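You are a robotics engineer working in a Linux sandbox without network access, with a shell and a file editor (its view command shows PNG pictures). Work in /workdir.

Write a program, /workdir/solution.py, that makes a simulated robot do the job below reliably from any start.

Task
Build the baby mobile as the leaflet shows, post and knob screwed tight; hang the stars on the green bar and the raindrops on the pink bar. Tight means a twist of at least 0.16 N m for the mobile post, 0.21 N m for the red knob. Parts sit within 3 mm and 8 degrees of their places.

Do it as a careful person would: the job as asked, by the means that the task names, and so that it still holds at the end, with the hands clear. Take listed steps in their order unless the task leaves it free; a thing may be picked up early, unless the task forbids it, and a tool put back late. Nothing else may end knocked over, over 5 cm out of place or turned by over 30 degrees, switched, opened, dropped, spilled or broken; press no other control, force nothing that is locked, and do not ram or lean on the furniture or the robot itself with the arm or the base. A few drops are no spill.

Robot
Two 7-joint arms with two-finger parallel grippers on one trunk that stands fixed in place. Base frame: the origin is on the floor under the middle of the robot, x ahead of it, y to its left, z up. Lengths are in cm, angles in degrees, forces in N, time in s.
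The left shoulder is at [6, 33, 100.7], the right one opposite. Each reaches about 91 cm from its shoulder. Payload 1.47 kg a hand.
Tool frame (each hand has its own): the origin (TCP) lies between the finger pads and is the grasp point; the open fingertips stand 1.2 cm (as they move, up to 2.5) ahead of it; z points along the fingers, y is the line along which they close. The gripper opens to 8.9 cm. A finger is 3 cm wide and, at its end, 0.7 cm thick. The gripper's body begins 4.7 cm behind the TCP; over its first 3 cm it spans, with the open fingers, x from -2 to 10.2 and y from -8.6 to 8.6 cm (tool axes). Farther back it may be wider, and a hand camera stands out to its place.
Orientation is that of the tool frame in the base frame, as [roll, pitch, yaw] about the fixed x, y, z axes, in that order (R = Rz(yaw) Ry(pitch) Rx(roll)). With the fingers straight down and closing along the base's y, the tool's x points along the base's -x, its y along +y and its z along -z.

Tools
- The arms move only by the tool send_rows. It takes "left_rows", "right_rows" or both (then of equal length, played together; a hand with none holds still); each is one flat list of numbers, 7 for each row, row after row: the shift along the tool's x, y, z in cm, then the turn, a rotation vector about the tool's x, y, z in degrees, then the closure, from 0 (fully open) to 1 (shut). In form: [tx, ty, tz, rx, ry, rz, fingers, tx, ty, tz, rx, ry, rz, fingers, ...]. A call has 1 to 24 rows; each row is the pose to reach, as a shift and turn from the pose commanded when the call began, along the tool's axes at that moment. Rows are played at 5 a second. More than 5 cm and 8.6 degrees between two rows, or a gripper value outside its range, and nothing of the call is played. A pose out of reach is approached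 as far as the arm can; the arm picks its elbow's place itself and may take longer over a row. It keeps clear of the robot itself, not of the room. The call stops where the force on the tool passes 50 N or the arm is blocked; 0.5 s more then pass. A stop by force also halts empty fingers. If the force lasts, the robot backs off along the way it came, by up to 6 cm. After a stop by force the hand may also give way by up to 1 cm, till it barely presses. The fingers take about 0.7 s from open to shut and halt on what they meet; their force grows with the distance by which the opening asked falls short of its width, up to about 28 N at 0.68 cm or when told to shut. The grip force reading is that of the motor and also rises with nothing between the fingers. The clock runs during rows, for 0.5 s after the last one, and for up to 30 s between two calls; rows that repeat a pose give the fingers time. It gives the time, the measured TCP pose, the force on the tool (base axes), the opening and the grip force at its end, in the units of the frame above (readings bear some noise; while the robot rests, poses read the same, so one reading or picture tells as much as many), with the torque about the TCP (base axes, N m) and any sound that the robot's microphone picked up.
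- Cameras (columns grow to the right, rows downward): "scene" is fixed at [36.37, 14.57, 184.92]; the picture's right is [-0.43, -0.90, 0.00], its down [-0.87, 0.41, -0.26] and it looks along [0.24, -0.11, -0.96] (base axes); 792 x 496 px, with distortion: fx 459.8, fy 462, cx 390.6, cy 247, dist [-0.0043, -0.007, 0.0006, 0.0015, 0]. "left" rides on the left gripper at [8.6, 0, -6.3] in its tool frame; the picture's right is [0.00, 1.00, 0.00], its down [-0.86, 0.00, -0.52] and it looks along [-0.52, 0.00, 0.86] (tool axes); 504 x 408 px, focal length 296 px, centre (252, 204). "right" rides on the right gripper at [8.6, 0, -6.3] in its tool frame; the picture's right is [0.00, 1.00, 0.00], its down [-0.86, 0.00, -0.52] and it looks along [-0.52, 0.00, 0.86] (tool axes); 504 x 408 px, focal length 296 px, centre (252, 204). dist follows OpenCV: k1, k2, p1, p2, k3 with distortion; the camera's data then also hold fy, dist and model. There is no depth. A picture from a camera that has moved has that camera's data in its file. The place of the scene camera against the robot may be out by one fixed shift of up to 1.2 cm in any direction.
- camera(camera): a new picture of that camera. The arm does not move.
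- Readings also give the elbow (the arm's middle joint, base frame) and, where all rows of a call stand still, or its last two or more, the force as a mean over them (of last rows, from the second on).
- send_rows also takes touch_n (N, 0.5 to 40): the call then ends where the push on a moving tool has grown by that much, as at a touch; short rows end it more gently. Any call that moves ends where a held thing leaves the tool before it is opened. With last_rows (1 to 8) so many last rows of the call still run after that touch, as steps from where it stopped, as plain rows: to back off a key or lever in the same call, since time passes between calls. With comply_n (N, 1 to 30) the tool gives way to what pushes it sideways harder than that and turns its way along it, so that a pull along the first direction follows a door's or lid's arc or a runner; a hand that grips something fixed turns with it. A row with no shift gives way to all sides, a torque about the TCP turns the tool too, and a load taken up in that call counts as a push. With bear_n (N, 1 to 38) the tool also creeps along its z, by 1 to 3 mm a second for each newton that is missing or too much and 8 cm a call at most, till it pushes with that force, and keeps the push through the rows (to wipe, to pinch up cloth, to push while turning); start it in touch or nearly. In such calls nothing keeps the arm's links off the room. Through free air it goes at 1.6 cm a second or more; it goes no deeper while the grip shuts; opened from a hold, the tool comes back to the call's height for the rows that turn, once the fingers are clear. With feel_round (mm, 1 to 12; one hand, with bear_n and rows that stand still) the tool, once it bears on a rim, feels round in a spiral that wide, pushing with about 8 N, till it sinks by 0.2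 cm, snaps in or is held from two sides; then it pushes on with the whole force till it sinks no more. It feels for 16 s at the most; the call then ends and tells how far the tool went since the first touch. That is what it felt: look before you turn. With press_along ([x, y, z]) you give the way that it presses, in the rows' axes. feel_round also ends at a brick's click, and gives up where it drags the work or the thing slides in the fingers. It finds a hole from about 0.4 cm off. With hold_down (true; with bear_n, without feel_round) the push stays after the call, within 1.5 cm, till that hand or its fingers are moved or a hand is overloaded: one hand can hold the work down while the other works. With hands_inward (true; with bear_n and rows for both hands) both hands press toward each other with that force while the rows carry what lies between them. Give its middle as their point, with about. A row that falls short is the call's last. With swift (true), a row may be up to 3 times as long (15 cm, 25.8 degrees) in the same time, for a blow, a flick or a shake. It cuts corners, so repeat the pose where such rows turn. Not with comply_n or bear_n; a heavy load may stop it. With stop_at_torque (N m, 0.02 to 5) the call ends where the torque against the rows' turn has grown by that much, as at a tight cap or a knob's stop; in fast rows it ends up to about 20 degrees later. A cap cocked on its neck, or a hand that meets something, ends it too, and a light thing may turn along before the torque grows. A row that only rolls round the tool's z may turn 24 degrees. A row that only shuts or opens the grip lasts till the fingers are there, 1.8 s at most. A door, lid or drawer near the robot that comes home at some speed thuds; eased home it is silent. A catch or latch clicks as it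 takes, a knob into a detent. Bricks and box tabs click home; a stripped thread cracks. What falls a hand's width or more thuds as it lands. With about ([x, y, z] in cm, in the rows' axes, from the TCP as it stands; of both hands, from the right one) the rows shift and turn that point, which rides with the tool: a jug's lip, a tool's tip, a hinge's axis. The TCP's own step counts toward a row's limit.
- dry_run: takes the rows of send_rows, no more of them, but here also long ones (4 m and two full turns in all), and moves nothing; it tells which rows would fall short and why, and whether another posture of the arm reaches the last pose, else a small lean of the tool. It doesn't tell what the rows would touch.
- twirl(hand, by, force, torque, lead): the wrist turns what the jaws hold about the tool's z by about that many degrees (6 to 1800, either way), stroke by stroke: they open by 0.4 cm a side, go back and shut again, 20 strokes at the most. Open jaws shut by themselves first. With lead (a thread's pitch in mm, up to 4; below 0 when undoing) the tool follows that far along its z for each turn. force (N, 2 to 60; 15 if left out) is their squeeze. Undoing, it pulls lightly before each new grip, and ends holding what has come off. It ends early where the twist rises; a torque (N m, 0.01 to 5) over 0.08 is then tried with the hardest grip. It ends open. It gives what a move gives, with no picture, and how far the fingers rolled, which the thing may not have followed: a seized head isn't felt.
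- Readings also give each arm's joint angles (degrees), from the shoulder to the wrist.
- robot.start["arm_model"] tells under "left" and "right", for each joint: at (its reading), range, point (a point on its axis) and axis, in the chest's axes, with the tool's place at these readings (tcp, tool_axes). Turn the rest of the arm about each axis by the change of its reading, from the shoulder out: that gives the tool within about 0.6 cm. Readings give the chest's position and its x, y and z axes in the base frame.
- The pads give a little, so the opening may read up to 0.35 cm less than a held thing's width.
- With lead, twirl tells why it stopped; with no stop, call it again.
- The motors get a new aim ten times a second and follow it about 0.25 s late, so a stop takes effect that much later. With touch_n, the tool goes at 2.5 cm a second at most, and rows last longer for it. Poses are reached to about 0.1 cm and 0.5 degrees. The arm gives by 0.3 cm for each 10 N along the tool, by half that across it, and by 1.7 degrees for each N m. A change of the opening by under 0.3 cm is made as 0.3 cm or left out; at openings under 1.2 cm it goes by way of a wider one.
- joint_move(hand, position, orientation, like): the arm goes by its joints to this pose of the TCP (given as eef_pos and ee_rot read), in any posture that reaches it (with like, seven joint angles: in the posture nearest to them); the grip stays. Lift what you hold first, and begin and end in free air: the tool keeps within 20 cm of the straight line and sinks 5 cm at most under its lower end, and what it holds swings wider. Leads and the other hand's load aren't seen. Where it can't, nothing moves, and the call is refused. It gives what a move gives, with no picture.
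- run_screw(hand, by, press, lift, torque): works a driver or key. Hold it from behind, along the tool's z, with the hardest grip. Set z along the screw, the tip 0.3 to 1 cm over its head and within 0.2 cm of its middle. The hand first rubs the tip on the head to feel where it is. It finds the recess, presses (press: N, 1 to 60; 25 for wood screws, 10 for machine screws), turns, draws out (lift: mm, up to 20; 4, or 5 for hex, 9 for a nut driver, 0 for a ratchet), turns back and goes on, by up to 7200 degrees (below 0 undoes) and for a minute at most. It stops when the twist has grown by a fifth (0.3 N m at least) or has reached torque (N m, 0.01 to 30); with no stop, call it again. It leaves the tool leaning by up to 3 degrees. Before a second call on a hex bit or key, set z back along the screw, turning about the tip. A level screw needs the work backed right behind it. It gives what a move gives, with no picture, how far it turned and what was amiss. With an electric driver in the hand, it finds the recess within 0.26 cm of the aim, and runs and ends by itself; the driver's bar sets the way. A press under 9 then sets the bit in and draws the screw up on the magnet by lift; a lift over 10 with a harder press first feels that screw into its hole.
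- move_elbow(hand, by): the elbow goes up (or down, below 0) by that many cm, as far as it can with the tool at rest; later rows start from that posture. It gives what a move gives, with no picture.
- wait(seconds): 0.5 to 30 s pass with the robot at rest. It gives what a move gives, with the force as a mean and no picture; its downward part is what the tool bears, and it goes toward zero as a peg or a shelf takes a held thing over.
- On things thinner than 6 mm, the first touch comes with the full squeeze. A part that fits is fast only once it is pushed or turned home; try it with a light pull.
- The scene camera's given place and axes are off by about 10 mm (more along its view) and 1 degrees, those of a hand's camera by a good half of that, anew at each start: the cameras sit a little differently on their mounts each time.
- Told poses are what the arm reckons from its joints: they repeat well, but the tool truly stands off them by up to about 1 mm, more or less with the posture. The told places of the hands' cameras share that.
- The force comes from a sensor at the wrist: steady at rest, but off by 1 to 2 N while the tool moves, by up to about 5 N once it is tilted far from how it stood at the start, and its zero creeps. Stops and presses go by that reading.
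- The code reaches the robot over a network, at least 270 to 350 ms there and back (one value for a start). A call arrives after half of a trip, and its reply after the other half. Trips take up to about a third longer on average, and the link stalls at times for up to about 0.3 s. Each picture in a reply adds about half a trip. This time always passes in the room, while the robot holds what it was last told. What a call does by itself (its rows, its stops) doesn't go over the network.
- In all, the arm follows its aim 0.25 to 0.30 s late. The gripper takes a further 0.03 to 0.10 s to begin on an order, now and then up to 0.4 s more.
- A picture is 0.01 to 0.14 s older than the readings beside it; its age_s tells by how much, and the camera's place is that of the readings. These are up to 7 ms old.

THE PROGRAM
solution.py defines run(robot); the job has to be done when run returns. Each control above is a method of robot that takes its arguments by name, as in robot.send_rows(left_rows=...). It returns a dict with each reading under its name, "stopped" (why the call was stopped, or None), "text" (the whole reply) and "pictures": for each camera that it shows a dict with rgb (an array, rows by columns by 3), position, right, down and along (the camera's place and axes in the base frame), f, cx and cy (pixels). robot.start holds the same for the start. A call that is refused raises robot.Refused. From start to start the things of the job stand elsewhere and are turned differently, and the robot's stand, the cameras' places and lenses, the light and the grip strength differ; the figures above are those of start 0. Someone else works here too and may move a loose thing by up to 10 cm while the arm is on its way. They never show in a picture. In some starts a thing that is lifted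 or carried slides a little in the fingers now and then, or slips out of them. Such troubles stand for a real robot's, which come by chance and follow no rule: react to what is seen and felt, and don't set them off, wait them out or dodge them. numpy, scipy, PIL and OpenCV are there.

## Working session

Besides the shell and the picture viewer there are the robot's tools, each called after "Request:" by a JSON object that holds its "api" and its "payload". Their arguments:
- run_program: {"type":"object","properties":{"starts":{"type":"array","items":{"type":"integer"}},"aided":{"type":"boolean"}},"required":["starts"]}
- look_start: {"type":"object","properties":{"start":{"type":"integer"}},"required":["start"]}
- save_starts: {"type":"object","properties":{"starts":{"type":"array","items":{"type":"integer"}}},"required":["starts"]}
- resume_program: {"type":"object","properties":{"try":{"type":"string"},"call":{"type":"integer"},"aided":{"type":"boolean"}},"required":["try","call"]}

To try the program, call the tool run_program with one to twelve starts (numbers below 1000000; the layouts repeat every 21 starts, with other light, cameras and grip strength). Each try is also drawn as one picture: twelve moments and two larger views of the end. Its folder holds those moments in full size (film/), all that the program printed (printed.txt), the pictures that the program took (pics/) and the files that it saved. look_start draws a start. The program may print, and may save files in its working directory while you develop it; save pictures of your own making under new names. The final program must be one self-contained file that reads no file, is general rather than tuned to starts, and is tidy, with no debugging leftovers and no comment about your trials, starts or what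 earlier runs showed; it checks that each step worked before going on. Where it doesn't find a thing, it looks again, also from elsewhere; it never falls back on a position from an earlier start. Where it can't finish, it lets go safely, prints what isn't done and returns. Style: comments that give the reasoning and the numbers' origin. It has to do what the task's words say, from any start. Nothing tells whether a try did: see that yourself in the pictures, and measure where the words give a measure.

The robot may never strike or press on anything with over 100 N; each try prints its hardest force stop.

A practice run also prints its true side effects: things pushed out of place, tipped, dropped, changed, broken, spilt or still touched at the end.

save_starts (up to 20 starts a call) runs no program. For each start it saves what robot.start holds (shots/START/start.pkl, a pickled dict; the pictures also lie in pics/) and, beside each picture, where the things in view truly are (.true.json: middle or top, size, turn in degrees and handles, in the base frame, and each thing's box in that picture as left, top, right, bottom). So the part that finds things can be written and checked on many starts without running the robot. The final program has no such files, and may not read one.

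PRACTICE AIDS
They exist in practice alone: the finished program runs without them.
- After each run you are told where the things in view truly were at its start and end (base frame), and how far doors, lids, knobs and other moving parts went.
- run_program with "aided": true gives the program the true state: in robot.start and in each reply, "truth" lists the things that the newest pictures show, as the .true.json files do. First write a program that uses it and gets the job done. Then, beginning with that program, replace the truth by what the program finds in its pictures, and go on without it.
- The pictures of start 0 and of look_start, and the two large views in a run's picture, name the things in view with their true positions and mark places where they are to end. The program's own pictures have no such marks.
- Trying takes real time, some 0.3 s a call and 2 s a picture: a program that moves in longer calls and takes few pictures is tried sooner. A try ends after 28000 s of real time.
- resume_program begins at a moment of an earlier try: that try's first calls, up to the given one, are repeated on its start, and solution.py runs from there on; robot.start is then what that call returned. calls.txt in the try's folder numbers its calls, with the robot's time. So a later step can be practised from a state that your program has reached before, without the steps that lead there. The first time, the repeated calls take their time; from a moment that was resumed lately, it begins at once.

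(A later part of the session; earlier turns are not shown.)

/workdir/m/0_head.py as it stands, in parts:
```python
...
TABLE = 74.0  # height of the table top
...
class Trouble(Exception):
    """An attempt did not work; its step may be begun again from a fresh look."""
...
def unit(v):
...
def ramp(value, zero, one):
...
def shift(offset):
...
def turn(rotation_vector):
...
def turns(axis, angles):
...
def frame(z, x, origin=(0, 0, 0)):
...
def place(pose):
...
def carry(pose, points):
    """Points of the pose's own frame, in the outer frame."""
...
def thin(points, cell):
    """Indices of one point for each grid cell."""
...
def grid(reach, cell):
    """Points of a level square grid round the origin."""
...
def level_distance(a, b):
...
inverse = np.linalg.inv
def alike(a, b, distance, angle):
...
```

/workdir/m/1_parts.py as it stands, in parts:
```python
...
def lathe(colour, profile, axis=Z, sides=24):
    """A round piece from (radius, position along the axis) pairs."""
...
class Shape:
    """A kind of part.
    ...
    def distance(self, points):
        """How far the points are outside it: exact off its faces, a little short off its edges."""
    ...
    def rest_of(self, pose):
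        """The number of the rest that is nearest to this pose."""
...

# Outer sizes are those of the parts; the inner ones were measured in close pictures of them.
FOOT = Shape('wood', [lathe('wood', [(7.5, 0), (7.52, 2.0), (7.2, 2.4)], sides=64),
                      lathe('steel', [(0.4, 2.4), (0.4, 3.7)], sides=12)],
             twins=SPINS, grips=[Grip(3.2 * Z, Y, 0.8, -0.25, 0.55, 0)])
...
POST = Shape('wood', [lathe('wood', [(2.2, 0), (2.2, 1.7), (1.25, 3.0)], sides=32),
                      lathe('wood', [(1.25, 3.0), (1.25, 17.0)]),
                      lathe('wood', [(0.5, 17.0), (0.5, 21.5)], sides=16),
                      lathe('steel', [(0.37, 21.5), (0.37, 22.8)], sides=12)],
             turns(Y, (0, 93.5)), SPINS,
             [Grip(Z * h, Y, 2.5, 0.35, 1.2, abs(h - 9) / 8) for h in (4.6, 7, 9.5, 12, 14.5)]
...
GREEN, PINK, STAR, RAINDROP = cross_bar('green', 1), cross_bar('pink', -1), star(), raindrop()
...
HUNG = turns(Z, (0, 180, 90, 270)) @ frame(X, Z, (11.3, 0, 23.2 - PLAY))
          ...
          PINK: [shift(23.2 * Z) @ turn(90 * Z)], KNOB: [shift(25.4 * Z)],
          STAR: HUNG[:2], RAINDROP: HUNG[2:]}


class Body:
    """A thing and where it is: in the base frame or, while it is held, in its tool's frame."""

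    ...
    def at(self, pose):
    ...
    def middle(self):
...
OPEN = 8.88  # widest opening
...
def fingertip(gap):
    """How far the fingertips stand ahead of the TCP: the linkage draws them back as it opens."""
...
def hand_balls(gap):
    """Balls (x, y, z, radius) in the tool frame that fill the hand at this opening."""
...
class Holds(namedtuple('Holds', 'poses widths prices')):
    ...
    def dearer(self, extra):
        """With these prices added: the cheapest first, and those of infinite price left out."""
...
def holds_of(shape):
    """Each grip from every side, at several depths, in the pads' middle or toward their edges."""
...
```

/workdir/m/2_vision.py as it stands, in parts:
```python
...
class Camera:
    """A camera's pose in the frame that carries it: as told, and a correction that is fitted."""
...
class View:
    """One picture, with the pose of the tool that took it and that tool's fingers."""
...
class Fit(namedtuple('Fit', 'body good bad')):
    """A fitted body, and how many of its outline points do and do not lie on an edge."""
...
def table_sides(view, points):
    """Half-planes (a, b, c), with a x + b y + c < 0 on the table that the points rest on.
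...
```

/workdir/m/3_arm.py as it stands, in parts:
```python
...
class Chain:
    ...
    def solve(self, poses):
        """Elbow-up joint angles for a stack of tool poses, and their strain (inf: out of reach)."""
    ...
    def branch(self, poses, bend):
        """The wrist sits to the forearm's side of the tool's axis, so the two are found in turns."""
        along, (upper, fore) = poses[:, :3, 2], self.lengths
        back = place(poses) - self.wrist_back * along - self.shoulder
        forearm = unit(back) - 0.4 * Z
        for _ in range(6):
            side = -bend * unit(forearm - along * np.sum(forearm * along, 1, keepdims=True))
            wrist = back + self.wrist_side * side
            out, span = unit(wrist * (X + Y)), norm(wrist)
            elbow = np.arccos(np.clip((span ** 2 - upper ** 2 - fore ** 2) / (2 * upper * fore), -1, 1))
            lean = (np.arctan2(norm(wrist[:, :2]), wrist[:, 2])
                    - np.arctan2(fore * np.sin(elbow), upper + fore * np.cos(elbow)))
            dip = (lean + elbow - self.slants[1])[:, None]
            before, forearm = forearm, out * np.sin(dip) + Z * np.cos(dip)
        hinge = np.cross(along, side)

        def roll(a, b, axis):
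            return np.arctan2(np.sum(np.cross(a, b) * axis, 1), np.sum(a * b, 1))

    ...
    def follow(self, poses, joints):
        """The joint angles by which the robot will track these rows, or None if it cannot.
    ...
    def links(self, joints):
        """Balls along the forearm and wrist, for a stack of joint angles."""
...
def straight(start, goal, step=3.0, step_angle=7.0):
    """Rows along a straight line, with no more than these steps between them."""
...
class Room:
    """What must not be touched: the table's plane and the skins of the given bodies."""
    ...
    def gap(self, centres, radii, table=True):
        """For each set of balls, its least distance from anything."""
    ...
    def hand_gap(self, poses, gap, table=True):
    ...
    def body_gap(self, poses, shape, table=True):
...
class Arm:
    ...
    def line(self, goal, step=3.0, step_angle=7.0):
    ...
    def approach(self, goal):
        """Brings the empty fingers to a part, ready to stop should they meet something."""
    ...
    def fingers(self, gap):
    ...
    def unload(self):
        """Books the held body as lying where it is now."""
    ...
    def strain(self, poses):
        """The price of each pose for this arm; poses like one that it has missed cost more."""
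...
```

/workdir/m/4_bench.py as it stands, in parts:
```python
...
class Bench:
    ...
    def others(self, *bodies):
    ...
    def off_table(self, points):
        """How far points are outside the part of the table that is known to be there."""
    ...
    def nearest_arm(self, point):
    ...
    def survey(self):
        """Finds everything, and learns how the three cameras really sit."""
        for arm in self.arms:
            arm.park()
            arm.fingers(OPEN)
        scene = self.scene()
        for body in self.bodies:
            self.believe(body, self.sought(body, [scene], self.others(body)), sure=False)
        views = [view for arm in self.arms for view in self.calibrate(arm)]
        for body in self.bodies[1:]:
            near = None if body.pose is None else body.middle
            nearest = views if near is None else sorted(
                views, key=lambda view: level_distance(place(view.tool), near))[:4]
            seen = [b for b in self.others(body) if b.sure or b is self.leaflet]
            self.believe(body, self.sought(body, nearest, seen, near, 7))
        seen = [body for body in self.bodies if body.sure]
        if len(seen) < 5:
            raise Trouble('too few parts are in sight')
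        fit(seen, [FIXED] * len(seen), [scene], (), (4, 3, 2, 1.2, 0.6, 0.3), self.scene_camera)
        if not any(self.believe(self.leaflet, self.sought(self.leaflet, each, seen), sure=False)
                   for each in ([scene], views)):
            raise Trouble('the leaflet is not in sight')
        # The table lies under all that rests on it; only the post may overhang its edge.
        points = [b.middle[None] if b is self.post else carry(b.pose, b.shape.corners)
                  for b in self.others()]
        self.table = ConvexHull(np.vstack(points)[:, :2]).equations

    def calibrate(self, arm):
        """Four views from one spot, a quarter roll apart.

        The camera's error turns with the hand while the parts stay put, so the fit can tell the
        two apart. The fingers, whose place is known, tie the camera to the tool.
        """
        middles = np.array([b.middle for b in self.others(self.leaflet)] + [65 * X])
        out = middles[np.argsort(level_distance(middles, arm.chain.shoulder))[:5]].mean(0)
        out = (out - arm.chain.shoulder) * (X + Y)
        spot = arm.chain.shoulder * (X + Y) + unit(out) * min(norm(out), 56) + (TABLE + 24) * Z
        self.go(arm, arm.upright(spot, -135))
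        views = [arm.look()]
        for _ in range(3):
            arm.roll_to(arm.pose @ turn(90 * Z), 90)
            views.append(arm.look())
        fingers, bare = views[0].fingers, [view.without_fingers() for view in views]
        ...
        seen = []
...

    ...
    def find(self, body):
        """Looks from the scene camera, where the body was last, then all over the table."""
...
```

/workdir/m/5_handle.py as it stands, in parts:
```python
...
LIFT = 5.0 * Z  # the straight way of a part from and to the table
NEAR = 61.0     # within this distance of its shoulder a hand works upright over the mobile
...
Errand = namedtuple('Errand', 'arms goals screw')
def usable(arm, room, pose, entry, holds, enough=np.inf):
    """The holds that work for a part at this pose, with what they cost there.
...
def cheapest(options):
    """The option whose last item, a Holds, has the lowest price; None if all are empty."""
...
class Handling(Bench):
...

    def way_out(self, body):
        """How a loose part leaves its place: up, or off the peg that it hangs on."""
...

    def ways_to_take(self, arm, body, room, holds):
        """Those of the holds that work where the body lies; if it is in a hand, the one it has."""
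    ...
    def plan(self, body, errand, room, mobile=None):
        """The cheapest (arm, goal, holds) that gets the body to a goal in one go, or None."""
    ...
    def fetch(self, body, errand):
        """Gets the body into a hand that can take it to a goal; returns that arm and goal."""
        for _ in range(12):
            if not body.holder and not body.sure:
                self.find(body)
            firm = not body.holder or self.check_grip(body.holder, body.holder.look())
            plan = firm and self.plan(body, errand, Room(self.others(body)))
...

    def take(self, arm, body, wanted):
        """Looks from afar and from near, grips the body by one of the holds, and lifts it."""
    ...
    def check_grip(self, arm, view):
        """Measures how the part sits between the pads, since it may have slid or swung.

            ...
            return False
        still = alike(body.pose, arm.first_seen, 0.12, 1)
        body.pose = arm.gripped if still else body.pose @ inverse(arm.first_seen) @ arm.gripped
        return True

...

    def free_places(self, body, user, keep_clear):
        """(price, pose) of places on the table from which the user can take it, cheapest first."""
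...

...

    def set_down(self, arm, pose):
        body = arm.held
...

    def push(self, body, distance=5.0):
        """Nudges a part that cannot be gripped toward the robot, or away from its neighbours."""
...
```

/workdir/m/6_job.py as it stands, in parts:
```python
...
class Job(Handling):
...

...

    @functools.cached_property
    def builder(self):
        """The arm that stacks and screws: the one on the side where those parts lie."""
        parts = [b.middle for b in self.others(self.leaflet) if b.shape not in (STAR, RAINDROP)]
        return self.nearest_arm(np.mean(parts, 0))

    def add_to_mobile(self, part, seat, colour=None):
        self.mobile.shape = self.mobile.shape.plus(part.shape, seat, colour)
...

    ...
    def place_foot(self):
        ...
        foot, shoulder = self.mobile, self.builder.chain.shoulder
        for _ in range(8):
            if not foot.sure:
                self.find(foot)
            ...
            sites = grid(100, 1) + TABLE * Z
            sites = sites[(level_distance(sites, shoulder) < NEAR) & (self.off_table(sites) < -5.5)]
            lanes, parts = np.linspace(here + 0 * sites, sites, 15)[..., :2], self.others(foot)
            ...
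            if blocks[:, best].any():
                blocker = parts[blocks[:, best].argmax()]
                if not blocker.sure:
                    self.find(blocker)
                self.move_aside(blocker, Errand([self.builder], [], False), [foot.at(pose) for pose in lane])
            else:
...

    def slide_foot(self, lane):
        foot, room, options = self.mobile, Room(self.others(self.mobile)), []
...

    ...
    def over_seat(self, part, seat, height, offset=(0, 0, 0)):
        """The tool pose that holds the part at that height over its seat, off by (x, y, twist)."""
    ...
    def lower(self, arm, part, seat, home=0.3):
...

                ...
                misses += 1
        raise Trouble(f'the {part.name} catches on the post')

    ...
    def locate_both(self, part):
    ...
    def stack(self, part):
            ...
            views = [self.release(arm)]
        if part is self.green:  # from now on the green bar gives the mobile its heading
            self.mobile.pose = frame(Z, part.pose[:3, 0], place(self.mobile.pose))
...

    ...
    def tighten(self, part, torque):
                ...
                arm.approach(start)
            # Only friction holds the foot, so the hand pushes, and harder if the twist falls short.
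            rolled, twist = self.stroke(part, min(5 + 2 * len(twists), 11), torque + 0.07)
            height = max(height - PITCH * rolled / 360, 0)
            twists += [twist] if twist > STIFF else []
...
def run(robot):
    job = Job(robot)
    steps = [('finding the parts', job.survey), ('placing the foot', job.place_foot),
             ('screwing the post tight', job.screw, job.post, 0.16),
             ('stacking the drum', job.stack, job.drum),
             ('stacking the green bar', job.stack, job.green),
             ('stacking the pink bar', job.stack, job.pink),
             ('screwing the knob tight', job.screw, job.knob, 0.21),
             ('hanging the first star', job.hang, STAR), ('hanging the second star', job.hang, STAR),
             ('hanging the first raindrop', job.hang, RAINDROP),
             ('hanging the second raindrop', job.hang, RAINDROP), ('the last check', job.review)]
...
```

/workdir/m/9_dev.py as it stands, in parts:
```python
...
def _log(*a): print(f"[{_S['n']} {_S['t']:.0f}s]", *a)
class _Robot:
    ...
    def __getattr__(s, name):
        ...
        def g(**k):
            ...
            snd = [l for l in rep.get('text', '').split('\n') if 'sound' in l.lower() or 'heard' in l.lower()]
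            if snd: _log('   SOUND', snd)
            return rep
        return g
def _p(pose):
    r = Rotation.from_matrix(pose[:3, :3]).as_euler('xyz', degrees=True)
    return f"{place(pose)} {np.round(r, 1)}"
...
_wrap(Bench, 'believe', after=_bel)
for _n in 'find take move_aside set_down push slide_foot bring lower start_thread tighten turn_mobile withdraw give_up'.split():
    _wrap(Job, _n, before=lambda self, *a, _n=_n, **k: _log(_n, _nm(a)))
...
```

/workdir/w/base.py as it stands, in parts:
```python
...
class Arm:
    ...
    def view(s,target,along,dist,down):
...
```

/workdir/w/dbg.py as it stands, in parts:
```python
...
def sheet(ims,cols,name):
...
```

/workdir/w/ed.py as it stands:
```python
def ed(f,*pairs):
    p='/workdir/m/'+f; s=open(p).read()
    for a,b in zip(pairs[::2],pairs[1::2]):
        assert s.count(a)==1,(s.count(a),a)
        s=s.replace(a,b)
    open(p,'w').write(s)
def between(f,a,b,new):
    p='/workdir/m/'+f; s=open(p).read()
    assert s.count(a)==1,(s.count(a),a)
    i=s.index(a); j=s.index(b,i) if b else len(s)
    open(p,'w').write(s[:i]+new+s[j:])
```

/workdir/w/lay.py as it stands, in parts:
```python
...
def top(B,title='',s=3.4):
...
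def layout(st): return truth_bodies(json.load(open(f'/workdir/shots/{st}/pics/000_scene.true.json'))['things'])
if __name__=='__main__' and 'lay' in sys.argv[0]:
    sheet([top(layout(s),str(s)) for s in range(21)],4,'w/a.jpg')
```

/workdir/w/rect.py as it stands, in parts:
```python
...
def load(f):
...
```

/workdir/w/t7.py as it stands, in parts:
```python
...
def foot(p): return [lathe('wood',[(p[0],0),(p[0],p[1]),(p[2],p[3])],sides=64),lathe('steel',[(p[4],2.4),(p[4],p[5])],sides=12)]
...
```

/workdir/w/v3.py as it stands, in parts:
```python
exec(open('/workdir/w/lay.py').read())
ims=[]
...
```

View /workdir/w/a.jpg

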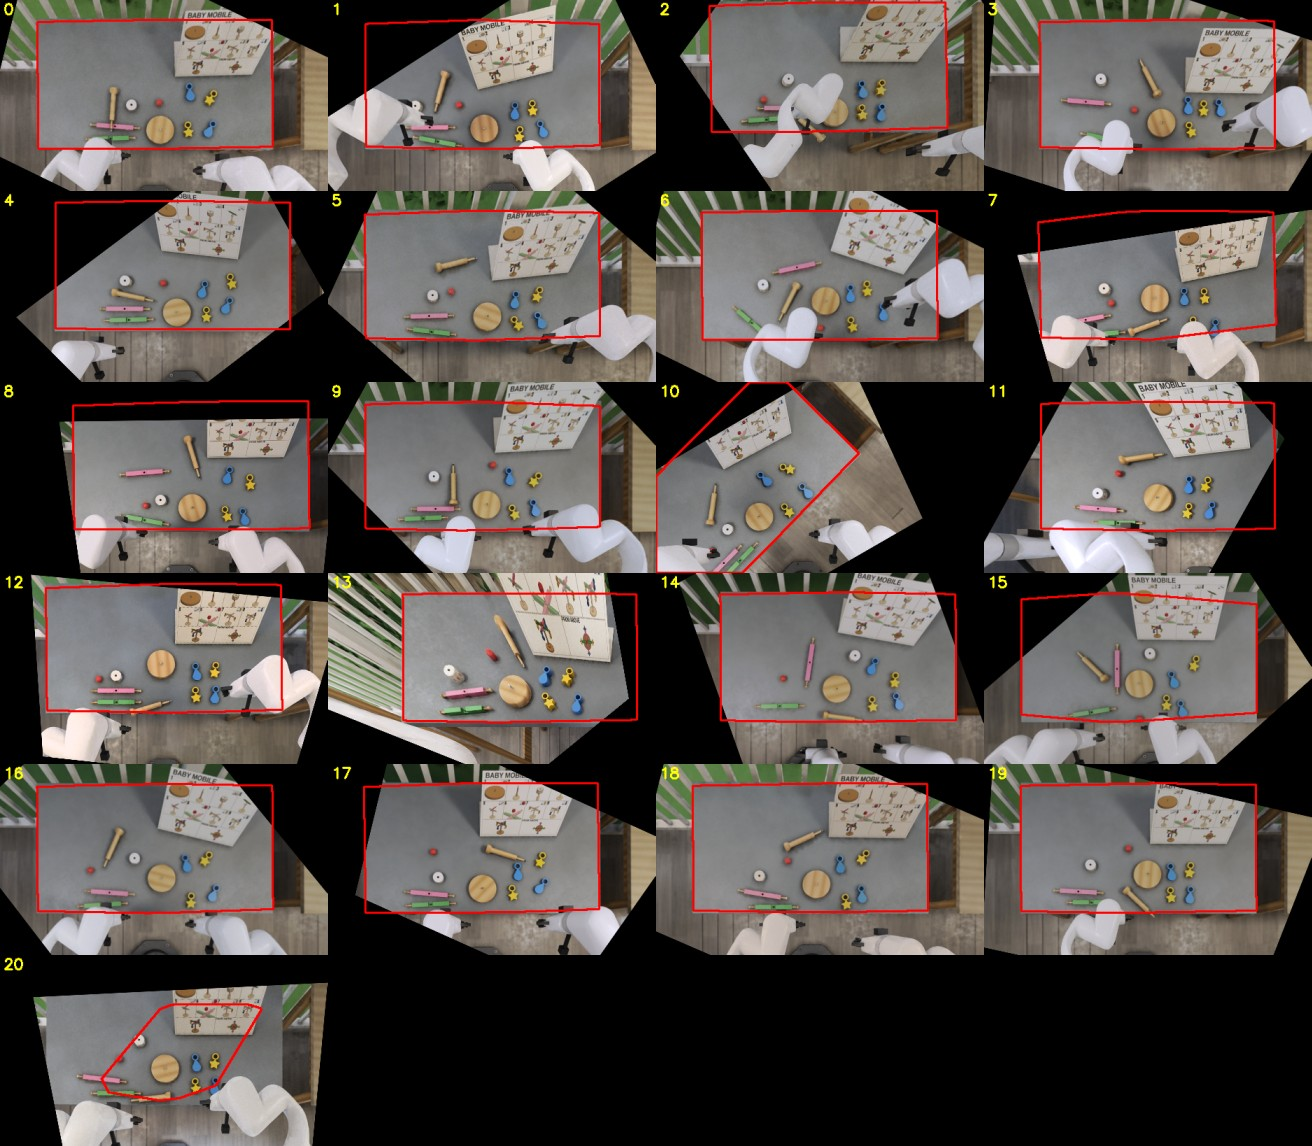

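```bash
cd /workdir; python - <<'E'
exec(open('w/ed.py').read())
between('4_bench.py', "        # The table lies under all that rests on it;", "    def calibrate(self, arm):", '''        base = carry(self.leaflet.pose, np.array([(x, y, 0) for x in (-19, 19) for y in (2, 17)]))
        self.table = table_sides(scene, np.vstack([base, *(body.middle for body in seen)]))

''')
ed('5_handle.py', '''        still = alike(body.pose, arm.first_seen, 0.12, 1)
''', '''        # A shift along the line of sight hardly shows, and the fit wanders by 5 mm that way.
        sight, change = unit(place(body.pose) - place(view.camera.told)), place(body.pose - arm.first_seen)
        still = alike(shift(-0.85 * sight * (sight @ change)) @ body.pose, arm.first_seen, 0.14, 2.6)
''',
"firm = not body.holder or self.check_grip(body.holder, body.holder.look())",
"firm = not body.holder or body.sure and self.check_grip(body.holder, body.holder.look())")
between('5_handle.py', "    def free_places(self, body, user, keep_clear):", "    def set_down(self, arm, pose):", '''    def free_places(self, body, user, room, site):
        """(price, pose) of places on the table that suit the user's arm, cheapest first."""
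        here = carry(body.holder.pose, body.middle[None])[0] if body.holder else body.middle
        spots = grid(100, 2.5) + TABLE * Z
        spots = spots[self.off_table(spots) < -3]
        prices = (0.3 * np.maximum(np.abs(level_distance(spots, user.chain.shoulder) - 52) - 7, 0)
                  + 0.02 * level_distance(spots, here)
                  + 4 * ramp(level_distance(spots, site), 26, 10)    # the hand needs room there
                  + 2 * ramp(self.off_table(spots), -10, -3))         # it may be nudged, or roll
        spots, prices = spots[prices < prices.min() + 8], prices[prices < prices.min() + 8]
        core, found = 0.6 * body.shape.corners + 0.4 * body.shape.centre, []
        for number, rest in enumerate(body.shape.rests):
            for yaw in turns(Z, range(0, 360, 30)):
                poses = shift(spots) @ yaw @ rest
                gaps = room.body_gap(poses, body.shape, False)
                total = prices + 4 * number + 3 * ramp(gaps, 4, 1.5)
                good = np.flatnonzero((gaps > 1.5) & (self.off_table(carry(poses, core)).max(1) < -1))
                good = good[np.argsort(total[good])]
                good = good[np.sort(thin(spots[good], 7))[:8]]
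                found += zip(total[good], poses[good])
        return sorted(found, key=lambda each: each[0])

    def move_aside(self, body, errand, coming=()):
        """Puts the body where the errand can be done from, or else at least somewhere better.

        coming: bodies that stand for room that will be needed later; the last is the mobile.
        """
        room, later = Room(self.others(body)), Room([*self.others(body), *coming])
        ways = {arm: self.ways_to_take(arm, body, room, holds_of(body.shape)) for arm in self.arms}
        if not any(holds.count for holds in ways.values()):
            return self.push(body)
        site = place((self.mobile, *coming)[-1].pose)
        user = min(errand.arms, key=lambda arm: level_distance(arm.chain.shoulder, site))
        options = []
        for price, pose in self.free_places(body, user, later, site):
            option = cheapest((arm, pose, usable(arm, room, pose, LIFT, holds.dearer(price), 60))
                              for arm, holds in ways.items())
            options += [option] if option else []
            if len(options) == 30:
                break
        if not options:
            if body.holder:
                raise Trouble(f'there is no place for the {body.name}')
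            return self.push(body)

        def serves(option):
            there = Body(body.name, body.shape, option[1])
            return self.plan(there, errand, later) if errand.goals else self.handy(there, errand.arms, later)

        options.sort(key=lambda option: option[2].prices[0])
        arm, pose, holds = next(filter(serves, options), options[0])
        if not body.holder:
            self.take(arm, body, holds)
        self.set_down(arm, pose)

    def handy(self, body, arms, room):
        """Whether one of the arms can take the body without much strain."""
        holds = holds_of(body.shape)
        return any((usable(arm, room, body.pose, LIFT, holds, 1).prices < 6).any() for arm in arms)

''')
ed('6_job.py', "                self.move_aside(blocker, Errand([self.builder], [], False), [foot.at(pose) for pose in lane])",
"                self.clear_away(blocker, lane)",
"(self.off_table(sites) < -5.5)", "(self.off_table(sites) < -7.5)",
"    def slide_foot(self, lane):", '''    def clear_away(self, part, lane):
        """Takes a part out of the foot's lane and away from the mobile that will stand at its end."""
        arm = self.nearest_arm(part.middle) if part.shape in (STAR, RAINDROP) else self.builder
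        coming = [self.mobile.at(pose) for pose in lane] + [Body('mobile', ENVELOPE, lane[-1])]
        self.move_aside(part, Errand([arm], [], False), coming)

    def make_room(self):
        """Moves the parts that the growing mobile would shut off."""
        for part in self.others(self.leaflet, self.mobile, self.post):
            for _ in range(3):
                room = Room(self.others(part) + [Body('mobile', ENVELOPE, self.mobile.pose)])
                if self.handy(part, self.arms, room):
                    break
                self.locate_both(part)
                self.clear_away(part, [self.mobile.pose])

    def slide_foot(self, lane):''',
"""                if not blocker.sure:
                    self.find(blocker)
""", """                self.locate_both(blocker)
""",
"('placing the foot', job.place_foot),\n", "('placing the foot', job.place_foot),\n             ('making room', job.make_room),\n",
"""        raise Trouble(f'the {part.name} catches on the post')""", """        part.sure = False  # it may be held the wrong way round, so it is to be put down and taken anew
        raise Trouble(f'the {part.name} catches on the post')""",
"""            # Only friction holds the foot, so the hand pushes, and harder if the twist falls short.
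            rolled, twist = self.stroke(part, min(5 + 2 * len(twists), 11), torque + 0.07)
""", """            # A push keeps the foot from turning, but uses up some of the pads' hold; if the twist
            # falls short, more push and less are tried by turns.
            rolled, twist = self.stroke(part, (5, 8, 3)[len(twists) % 3], torque + 0.07)
""")
ed('1_parts.py', '''STAR: HUNG[:2], RAINDROP: HUNG[2:]}
''', '''STAR: HUNG[:2], RAINDROP: HUNG[2:]}
# The room that the mobile takes up, whichever way its bars point.
ENVELOPE = Shape('mask', [lathe('mask', [(radius, low), (radius, high)])
                          for radius, low, high in ((7.5, 0, 2.4), (2.2, 0, 26.8), (13.8, 22.4, 24))])
''')
ed('9_dev.py', "            if snd: _log('   SOUND', snd)\n", """            if snd: _log('   SOUND', snd)
            odd = [l for l in rep.get('text', '').split('\\n') if l and not l.startswith(('t:', 'left_', 'right_', 'chest', 'left joints', 'right joints', 'stopped', 'truth', 'heard')) and name != 'camera']
            if odd: _log('   TEXT', name, str(odd)[:400])
""", "'find take move_aside", "'find take clear_away move_aside")
E
cat > w/mock.py <<'E'
# belief-only simulation of the planner: python w/mock.py seed...   (seed%21 = layout; seed>=21: perturbed + drops)
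import sys,glob,pickle,os,json,time,types,traceback
exec(open('/workdir/w/lay.py').read())
LOG=[]
def log(*a): LOG.append(' '.join(map(str,a)))
def fit(bodies,slacks,views,others=(),reaches=(),camera=None): return [Fit(b.at(b.pose),100,0) for b in bodies]
_Arm=Arm
class Arm(_Arm):
    def rest(s): pass
    def look(s): return types.SimpleNamespace(camera=s.camera,tool=s.pose)
    def send(s,poses,**o):
        poses=np.array(poses); J=s.chain.follow(poses,s.joints); s.robot.rows+=len(poses)
        if J is None:
            j,st=s.chain.solve(poses[-1:])
            log('  !follow',s.side,np.round(place(poses[-1]),1),np.round(s.joints),st,[f.name for f in traceback.extract_stack()[-5:-1]])
            if st[0]==np.inf: return None
            J=j
        s.pose,s.joints=poses[-1],J[-1]
        if s.closure<1: s.gap=OPEN*(1-s.closure)
        job=s.robot.job
        if s.held and s.held is not job.mobile and len(poses)>8 and s.robot.drops and s.robot.rng.random()<0.04 and 'touch_n' not in o:
            s.robot.drops-=1; lost=s.unload(); s.gap=0
            where=place(poses[s.robot.rng.integers(len(poses))]); scatter(job,lost,where,4,s.robot.rng,True); lost.sure=False
            log('  DROP',lost.name,np.round(lost.middle),lost.shape.rest_of(lost.pose)); raise Trouble('slipped')
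    def feel(s,goal,step=0.2,force=3.0):
        if step==0.12 and s.held: s.send(straight(s.pose,shift(0.8*Z)@goal,1,2),touch_n=1); return True
        s.send(straight(s.pose,goal,1,2),touch_n=1); return False
    def grip(s,w): s.closure=1.0; s.gap=w; return True
    def park(s): s.pose=s.parking; s.joints=s.chain.solve(s.pose[None])[0][0]; s.parked=True
    def read(s,r):
        if r: _Arm.read(s,r)
        else: s.joints=s.chain.solve(s.pose[None])[0][0]
def scatter(job,b,where,r,rng,anyrest):
    room=Room(job.others(b))
    for k in range(3000):
        p=where*(X+Y)+TABLE*Z+rng.normal(size=3)*(X+Y)*(r*(1+k/100))
        rest=b.shape.rests[rng.integers(len(b.shape.rests)) if anyrest else b.shape.rest_of(b.pose)]
        if b.shape is POST: rest=POST.rests[1]
        if b.shape in (STAR,RAINDROP): rest=b.shape.rests[0]
        pose=shift(p)@turn(rng.uniform(0,360)*Z)@rest
        c=carry(pose,b.shape.centre[None])[0]
        inside=any(o.shape.distance(carry(inverse(o.pose),c[None]))[0]<0 for o in job.others(b))
        if room.body_gap(pose[None],b.shape,False)[0]>0.4 and not inside and job.off_table(p)<(-8 if b.shape is FOOT else -2) and min(level_distance(p,a.chain.shoulder) for a in job.arms)<82 and carry(inverse(job.leaflet.pose),p[None])[0,1]<-2: b.pose=pose; return
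class Robot:
    class Refused(Exception): pass
    def move_elbow(s,**k): return None
_Job=Job
class Job(_Job):
    def survey(s):
        r=s.robot; r.job=s
        for a in s.arms: a.park(); a.fingers(OPEN)
        P=pickle.load(open(f'/workdir/w/lay{r.seed%21}.pkl','rb'))
        for b in s.bodies:
            k=[n for n,p in P].index({'green bar':'green','pink bar':'pink','raindrop':'drop'}.get(b.name,b.name)); b.pose=P.pop(k)[1]; b.sure=True
        pic=r.start['pictures']['scene']; base=carry(s.leaflet.pose,np.array([(x,y,0) for x in(-19,19) for y in(2,17)]))
        s.table=table_sides(View(pic,Camera(pic)),np.vstack([base,*(b.middle for b in s.bodies[1:])]))
        if len(s.table)>200: s.table=np.array([[-1,0,51.],[1,0,-123],[0,1,-64],[0,-1,-66]])
        if r.seed>=21:
            for k in r.rng.choice(10,3,replace=False)+1: scatter(s,s.bodies[k],s.bodies[k].middle,5,r.rng,False)
        r.pics=[top(s.others(),str(r.seed),2.4)]
    def refresh(s,*a): pass
    def scene(s): return None
    def sight(s,b,v): b.sure=True
    def sought(s,b,*a): return Fit(b.at(b.pose),100,0)
    def perched(s,*a): return []
    def turned(s,pose,*a): return Fit(s.mobile.at(pose),100,0)
    def lower(s,arm,part,seat,home=0.3): arm.line(s.over_seat(part,seat,0))
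    def stroke(s,part,*a): s.builder.send(s.builder.pose@turns(Z,range(20,281,20))); return 280,1.0
    def review(s): pass
    def attempt(s,step,*a):
        def f(*a):
            t=time.process_time()
            try: step(*a)
            except Trouble as e: log('  TROUBLE',step.__name__,e,[f.name for f in traceback.extract_tb(e.__traceback__)][2:]); raise
            finally:
                if time.process_time()-t>25: log('  slow',step.__name__,round(time.process_time()-t))
        ok=_Job.attempt(s,f,*a)
        if step.__name__=='make_room' or not ok: s.robot.pics.append(top(s.others(),'' if ok else 'FAIL',2.4))
        return ok
    def set_down(s,arm,pose): b=arm.held; _Job.set_down(s,arm,pose); log('aside',b.name,arm.side[0],np.round(b.middle[:2]),b.shape.rest_of(pose))
    def push(s,b,*a): log('push',b.name,np.round(b.middle[:2])); _Job.push(s,b,*a)
    def slide_foot(s,lane): _Job.slide_foot(s,lane); log('foot',np.round(s.mobile.middle[:2]))
    def turn_mobile(s,a): log('turn',round(a)); _Job.turn_mobile(s,a)
    def give_up(s): log('FAILED')
import builtins
def print(*a,**k): pass
def go(seed):
    r=Robot(); r.seed=seed; r.start=pickle.load(open(f'/workdir/shots/{seed%21}/start.pkl','rb')); r.rows=0; r.rng=np.random.default_rng(seed); r.drops=2*(seed>=21)
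    LOG.clear(); t=time.process_time()
    try: run(r)
    except Exception: log(traceback.format_exc())
    builtins.print(f'#{seed}',f'cpu {time.process_time()-t:.0f} rows {r.rows}:','; '.join(LOG).replace('. ',' ').replace('.]',']'),flush=True)
    sheet(r.pics,3,f'/workdir/w/mock{seed}.jpg')
    return r
if __name__=='__main__' and 'mock' in sys.argv[0]:
    for s in sys.argv[1:]: go(int(s))
E
./mk.sh; export OMP_NUM_THREADS=1; (python w/mock.py 0 2 4 6 > w/m0.txt 2>&1 &  python w/mock.py 1 3 5 7 > w/m1.txt 2>&1; wait); cat w/m0.txt w/m1.txt | cut -c1-1200
```

```text
2220 solution.py
#0 cpu 46 rows 1101: aside post l [62 48] 0; aside knob l [65 30] 0; turn 60; turn 210
#2 cpu 59 rows 1298: aside green bar l [65 45] 0; aside pink bar l [65 52] 0; aside post l [68 38] 0; foot [65 18]; aside knob l [75 42] 0; aside drum l [68 -8] 0; turn 90; turn 90
#4 cpu 51 rows 1381: aside green bar l [65 40] 0; aside pink bar l [65 32] 0; aside post l [65 48] 0; foot [62  9]; aside knob r [62 32] 0; turn 30; turn 180; turn 90
#6 cpu 63 rows 1464: foot [62  9]; push pink bar [88 13]; push pink bar [84  9]; push pink bar [86 14]; aside post l [58 50] 0; push pink bar [84  9]; aside knob l [58 35] 0; turn 90; turn 90
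#1 cpu 59 rows 1142: aside post l [62 55] 0; aside knob l [65 30] 0; turn 210; turn 270
#3 cpu 63 rows 1148: foot [55 -3]; aside post r [62 22] 1; aside post l [65 30] 0; turn 210; turn 150
#5 cpu 57 rows 1123: aside raindrop r [ 65 -35] 0; aside post l [60 58] 1; aside post l [60 55] 0; turn 90; turn 90
#7 cpu 57 rows 1099: aside post l [65 42] 0; foot [57 -0]; turn 210; turn 90
```

```bash
cd /workdir; export OMP_NUM_THREADS=1; (python w/mock.py 8 10 12 14 16 18 20 > w/m0.txt 2>&1 &  python w/mock.py 9 11 13 15 17 19 > w/m1.txt 2>&1; wait); cat w/m0.txt w/m1.txt | cut -c1-1200
```

```text
#8 cpu 68 rows 1103: push pink bar [80 10]; aside post r [ 62 -50] 0; aside pink bar l [55 10] 0; turn 120; turn 120
#10 cpu 109 rows 1196: aside star l [50 70] 0; aside raindrop l [40 70] 0; aside post l [55 60] 0; turn 90;   TROUBLE hang the left arm has no free way ['fetch', 'take', 'go', 'park', 'travel']; turn 90
#12 cpu 55 rows 1259: aside green bar l [62 45] 0; aside pink bar l [62 52] 0; foot [64 15]; aside post l [62 35] 0; turn 30; turn 180; turn 90
#14 cpu 60 rows 1269: aside green bar l [62 28] 0; aside post l [62 35] 0; foot [58  2]; aside pink bar l [65 42] 0; aside drum r [62 18] 0; turn 90; turn 90
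#16 cpu 44 rows 1099: foot [59  3]; aside post l [62 50] 0; turn 60; turn 210
#18 cpu 47 rows 1202: foot [59  3]; aside post l [60 58] 1; aside post l [60 58] 0; aside knob l [65 30] 0; turn 210; turn 270
#20 cpu 57 rows 1162: foot [61  7]; aside post l [55 48] 0; aside knob l [65 35] 0; turn 90; turn 90
#9 cpu 60 rows 1226: foot [60  5]; aside post l [60 55] 0; aside knob r [55 32] 0; turn 60; turn 210
#11 cpu 37 rows 639: aside green bar l [60 45] 0; foot [56 -1]; push post [88  1]; push post [90  6]; push post [91 10]; push post [92 15];   TROUBLE screw the post is out of reach ['start_thread', 'fetch', 'move_aside', 'push', 'push']; push post [92 15];   TROUBLE screw the post is out of reach ['start_thread', 'fetch', 'move_aside', 'push', 'push']; push post [92 15];   TROUBLE screw the post is out of reach ['start_thread', 'fetch', 'move_aside', 'push', 'push']; push post [92 15];   TROUBLE screw the post is out of reach ['start_thread', 'fetch', 'move_aside', 'push', 'push']; push post [92 15];   TROUBLE screw the post is out of reach ['start_thread', 'fetch', 'move_aside', 'push', 'push']; push post [92 15];   TROUBLE screw the post is out of reach ['start_thread', 'fetch', 'move_aside', 'push', 'push']; push post [92 15];   TROUBLE screw the post is out of reach ['start_thread', 'fetch', 'move_aside', 'push', 'push']; push post [92 15];   TROUBLE screw the post is out of reach ['start_thread', 'fetch', 'move_aside', 'push', 'push']; push post [92 15];   TROUBLE screw the post is out of reach ['start_thread', 'fetch', 'move_aside', 'push', 'push']; push post [92 15];   TROUB
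#13 cpu 60 rows 1281: aside green bar l [62 32] 0; aside pink bar l [62 40] 0; foot [59  3]; aside post r [62 25] 0; aside knob r [62 28] 0; turn 210; turn 90
#15 cpu 67 rows 1165: foot [61  7]; aside pink bar l [65 38] 0; aside post l [72 32] 0; turn 60; turn 90
#17 cpu 45 rows 1124: aside post l [60 58] 1; aside post l [60 55] 0; aside knob l [65 32] 0; turn 60; turn 90
#19 cpu 56 rows 1206: aside post l [58 58] 0; foot [60  5]; aside knob l [65 32] 0; turn 180; turn 270
```

```bash
cd /workdir; cat > w/t1.py <<'E'
exec(open('/workdir/w/mock.py').read())
from builtins import print
def job_of(seed):
    r=Robot(); r.seed=seed; r.start=pickle.load(open(f'/workdir/shots/{seed%21}/start.pkl','rb')); r.rows=0; r.rng=np.random.default_rng(seed); r.drops=0
    j=Job(r); j.survey(); return j
def P(pose): return f"{np.round(place(pose),1)} z{np.round(pose[:3,2],2)} y{np.round(pose[:3,1],2)}"
if 't1' in sys.argv[0]:
  for seed,name in ((11,'post'),(5,'post'),(18,'post'),(6,'pink'),(8,'pink'),(3,'post')):
    j=job_of(seed); b=getattr(j,name); print(seed,name,b.middle,[round(level_distance(b.middle,a.chain.shoulder)) for a in j.arms])
    for arm in j.arms:
        for tag,room in (('all',Room(j.others(b))),('noleaf',Room(j.others(b,j.leaflet))),('empty',Room([]))):
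            h=j.ways_to_take(arm,b,room,holds_of(b.shape)); print('  ',arm.side,tag,h.count,h.prices[:1],P(b.pose@h.poses[0]) if h.count else '')
E
OMP_NUM_THREADS=1 python w/t1.py
```

```text
11 post [88.   1.3 75.6] [88, 89]
   left all 0 [] 
   left noleaf 0 [] 
   left empty 0 [] 
   right all 0 [] 
   right noleaf 0 [] 
   right empty 0 [] 
5 post [89.7 19.5 75.6] [85, 99]
   left all 8 [3.3] [86.8 25.6 77.9] z[ 0.47  0.19 -0.86] y[0.84 0.21 0.5 ]
   left noleaf 8 [3.3] [86.8 25.6 77.9] z[ 0.47  0.19 -0.86] y[0.84 0.21 0.5 ]
   left empty 8 [3.3] [86.8 25.6 77.9] z[ 0.47  0.19 -0.86] y[0.84 0.21 0.5 ]
   right all 0 [] 
   right noleaf 0 [] 
   right empty 0 [] 
18 post [88.4  8.8 75.6] [86, 92]
   left all 32 [3.14] [84.7 15.5 77.7] z[ 0.4  -0.3  -0.87] y[0.88 0.41 0.26]
   left noleaf 32 [3.14] [84.7 15.5 77.7] z[ 0.4  -0.3  -0.87] y[0.88 0.41 0.26]
   left empty 32 [3.14] [84.7 15.5 77.7] z[ 0.4  -0.3  -0.87] y[0.88 0.41 0.26]
   right all 0 [] 
   right noleaf 0 [] 
   right empty 0 [] 
6 pink [87.5 12.8 74.8] [84, 93]
   left all 0 [] 
   left noleaf 0 [] 
   left empty 0 [] 
   right all 0 [] 
   right noleaf 0 [] 
   right empty 0 [] 
8 pink [79.9 10.4 74.8] [77, 86]
   left all 0 [] 
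   left noleaf 0 [] 
   left empty 0 [] 
   right all 0 [] 
   right noleaf 0 [] 
   right empty 0 [] 
3 post [87.1 -0.1 75.6] [88, 88]
   left all 6 [4.15] [80.8 -1.9 78. ] z[ 0.4  -0.34 -0.85] y[-0.41  0.76 -0.5 ]
   left noleaf 6 [4.15] [80.8 -1.9 78. ] z[ 0.4  -0.34 -0.85] y[-0.41  0.76 -0.5 ]
   left empty 9 [4.15] [80.8 -1.9 78. ] z[ 0.4  -0.34 -0.85] y[-0.41  0.76 -0.5 ]
   right all 40 [1.85] [80.5 -3.3 77.2] z[ 0.4   0.2  -0.89] y[ 0.44 -0.9   0.  ]
   right noleaf 40 [1.85] [80.5 -3.3 77.2] z[ 0.4   0.2  -0.89] y[ 0.44 -0.9   0.  ]
   right empty 40 [1.85] [80.5 -3.3 77.2] z[ 0.4   0.2  -0.89] y[ 0.44 -0.9   0.  ]
```

```bash
cd /workdir; python - <<'E'
exec(open('w/ed.py').read())
between('5_handle.py', "    def push(self, body, distance=5.0):", None, '''    def free(self, body):
        """Helps a part that no hand can take: by a push, or by taking a neighbour away."""
        room, shoulder = Room(self.others(body)), self.nearest_arm(body.middle).chain.shoulder
        offsets = []
        for offset in carry(turns(Z, range(0, 360, 20)), np.outer((2.5, 5), X)).reshape(-1, 3):
            poses = shift(np.linspace(0 * offset, offset, 6)) @ body.pose
            gaps, there = room.body_gap(poses, body.shape, False), body.at(poses[-1])
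            before, after = (max(level_distance(b.middle, shoulder), NEAR) for b in (body, there))
            if (gaps.min() > min(gaps[0], 1) - 0.2
                    and self.off_table(there.middle) < max(self.off_table(body.middle), -2)):
                gain = before - after + gaps[-1] - gaps[0] + 6 * self.handy(there, self.arms, room)
                offsets += [(gain, offset)] if gain > 1.5 else []
        for _, offset in sorted(offsets, key=lambda each: -each[0]):
            ways = [way for arm in self.arms for way in self.ways_to_push(arm, body, offset, room)]
            if ways:
                return self.push(body, *min(ways, key=lambda way: way[0])[1:])
        own = Room([body])
        near = [b for b in self.others(body, self.leaflet, self.mobile)
                if own.body_gap(b.pose[None], b.shape, False)[0] < Room.FAR
                and self.handy(b, self.arms, Room(self.others(b)))]
        if not near:
            raise Trouble(f'the {body.name} is out of reach')
        neighbour = min(near, key=lambda b: level_distance(b.middle, shoulder))
        lane = shift(np.outer((0, 5, 10), unit((shoulder - body.middle) * (X + Y)))) @ body.pose
        return self.clear_away(neighbour, [body.at(pose) for pose in lane], self.mobile.pose)

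    def ways_to_push(self, arm, body, offset, room):
        """(price, arm, start, end) for the shut fingers to push the body by that offset."""
        own, tips, way = Room([body]), hand_balls(0), unit(offset)
        out, across = unit((body.middle - arm.chain.shoulder) * (X + Y)), np.cross(Z, way)
        breadth = np.ptp(carry(body.pose, body.shape.skin) @ across)
        for share, tilt, roll in itertools.product(
                (0, -0.3, 0.3) if breadth > 12 else (0,), np.radians((0, 15, 30, 42)), range(0, 360, 90)):
            tool = frame(out * np.sin(tilt) - Z * np.cos(tilt), way) @ turn(roll * Z)
            height = TABLE + 0.4 - (carry(tool, tips[:, :3])[:, 2] - tips[:, 3]).min()
            aim = (body.middle + share * breadth * across - fingertip(0) * tool[:3, 2]) * (X + Y) + height * Z
            poses = shift(aim - np.outer(np.arange(body.shape.radius + 6, 0, -0.4), way)) @ tool
            free = np.minimum.accumulate(own.hand_gap(poses, 0, False)) > 1.0
            if free[0] and not free[-1]:
                start = poses[free.sum() - 1]
                path = shift([LIFT, *np.linspace(0 * way, offset + way, 5)]) @ start
                price = arm.strain(path).max() + 2 * abs(share)
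                if price < np.inf and min(room.hand_gap(path, 0, False).min(),
                                          room.gap(*arm.chain.links(arm.chain.solve(path)[0])).min() - 1) > 0.5:
                    yield price, arm, start, path[-1]

    def push(self, body, arm, start, end):
        arm.fingers(0)
        self.go(arm, shift(LIFT) @ start)
        was = body.middle
        self.sight(body, [arm.look()])
        if level_distance(was, body.middle) < 0.7:
            arm.approach(start)
            arm.feel(end, 0.4, 8)
            way = place(arm.pose) - place(start)
            body.pose, body.sure = shift(0.8 * way * (X + Y)) @ body.pose, False
            arm.line(shift(-0.8 * unit(way)) @ arm.pose)
            arm.line(shift(LIFT) @ arm.pose)

    def clear_away(self, part, lane, site):
        """Takes a part out of a lane of bodies, and away from the mobile that will stand at the site."""
        if not part.sure:
            self.find(part)
        user = self.nearest_arm(part.middle) if part.shape in (STAR, RAINDROP) else self.builder
        self.move_aside(part, Errand([user], [], False), [*lane, Body('mobile', ENVELOPE, site)])
''')
ed('5_handle.py', """            return self.push(body)
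        site =""", """            return self.free(body)
        site =""", """            return self.push(body)

        def serves""", """            return self.free(body)

        def serves""",
'''    def way_out(self, body):''', '''    @functools.cached_property
    def builder(self):
        """The arm that stacks and screws: the one on the side where those parts lie."""
        parts = [b.middle for b in self.others(self.leaflet) if b.shape not in (STAR, RAINDROP)]
        return self.nearest_arm(np.mean(parts, 0))

    def way_out(self, body):''')
between('6_job.py', "    @functools.cached_property\n", "    def add_to_mobile", "")
between('6_job.py', "    def clear_away(self, part, lane):", "    def make_room", "")
ed('6_job.py', """                blocker = parts[blocks[:, best].argmax()]
                self.locate_both(blocker)
                self.clear_away(blocker, lane)
""", """                self.clear_away(parts[blocks[:, best].argmax()], [foot.at(pose) for pose in lane], lane[-1])
""", """            for _ in range(3):
                room = Room(self.others(part) + [Body('mobile', ENVELOPE, self.mobile.pose)])
                if self.handy(part, self.arms, room):
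                    break
                self.locate_both(part)
                self.clear_away(part, [self.mobile.pose])
""", """            for _ in range(6):
                room = Room(self.others(part) + [Body('mobile', ENVELOPE, self.mobile.pose)])
                if self.handy(part, self.arms, room):
                    break
                self.clear_away(part, [], self.mobile.pose)
""", "        for _ in range(8):\n            if not foot.sure:", "        for _ in range(12):\n            if not foot.sure:")
E
export OMP_NUM_THREADS=1; (python w/mock.py 11 6 21 23 25 27 > w/m0.txt 2>&1 &  python w/mock.py 8 22 24 26 28 29 > w/m1.txt 2>&1; wait); cat w/m0.txt w/m1.txt | cut -c1-900
```

```text
Still running in the background as job /tmp/bash_jobs.1000/d243f3af835f (pid 4917).
```

```bash
cd /workdir; ls /tmp/bash_jobs.1000/d243f3af835f; cat /tmp/bash_jobs.1000/d243f3af835f/rc; ps aux | grep mock | head; wc -l w/m0.txt w/m1.txt; wc -l m/*.py
```

```text
pid
stderr
stdout
waiter
agent     4945  0.0  0.0   4320  2704 ?        S    07:01   0:00 grep mock
   5 w/m0.txt
   6 w/m1.txt
  11 total
   121 m/0_head.py
   275 m/1_parts.py
   378 m/2_vision.py
   332 m/3_arm.py
   216 m/4_bench.py
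   318 m/5_handle.py
   465 m/6_job.py
   129 m/9_dev.py
  2234 totalcat: /tmp/bash_jobs.1000/d243f3af835f/rc: No such file or directory
```

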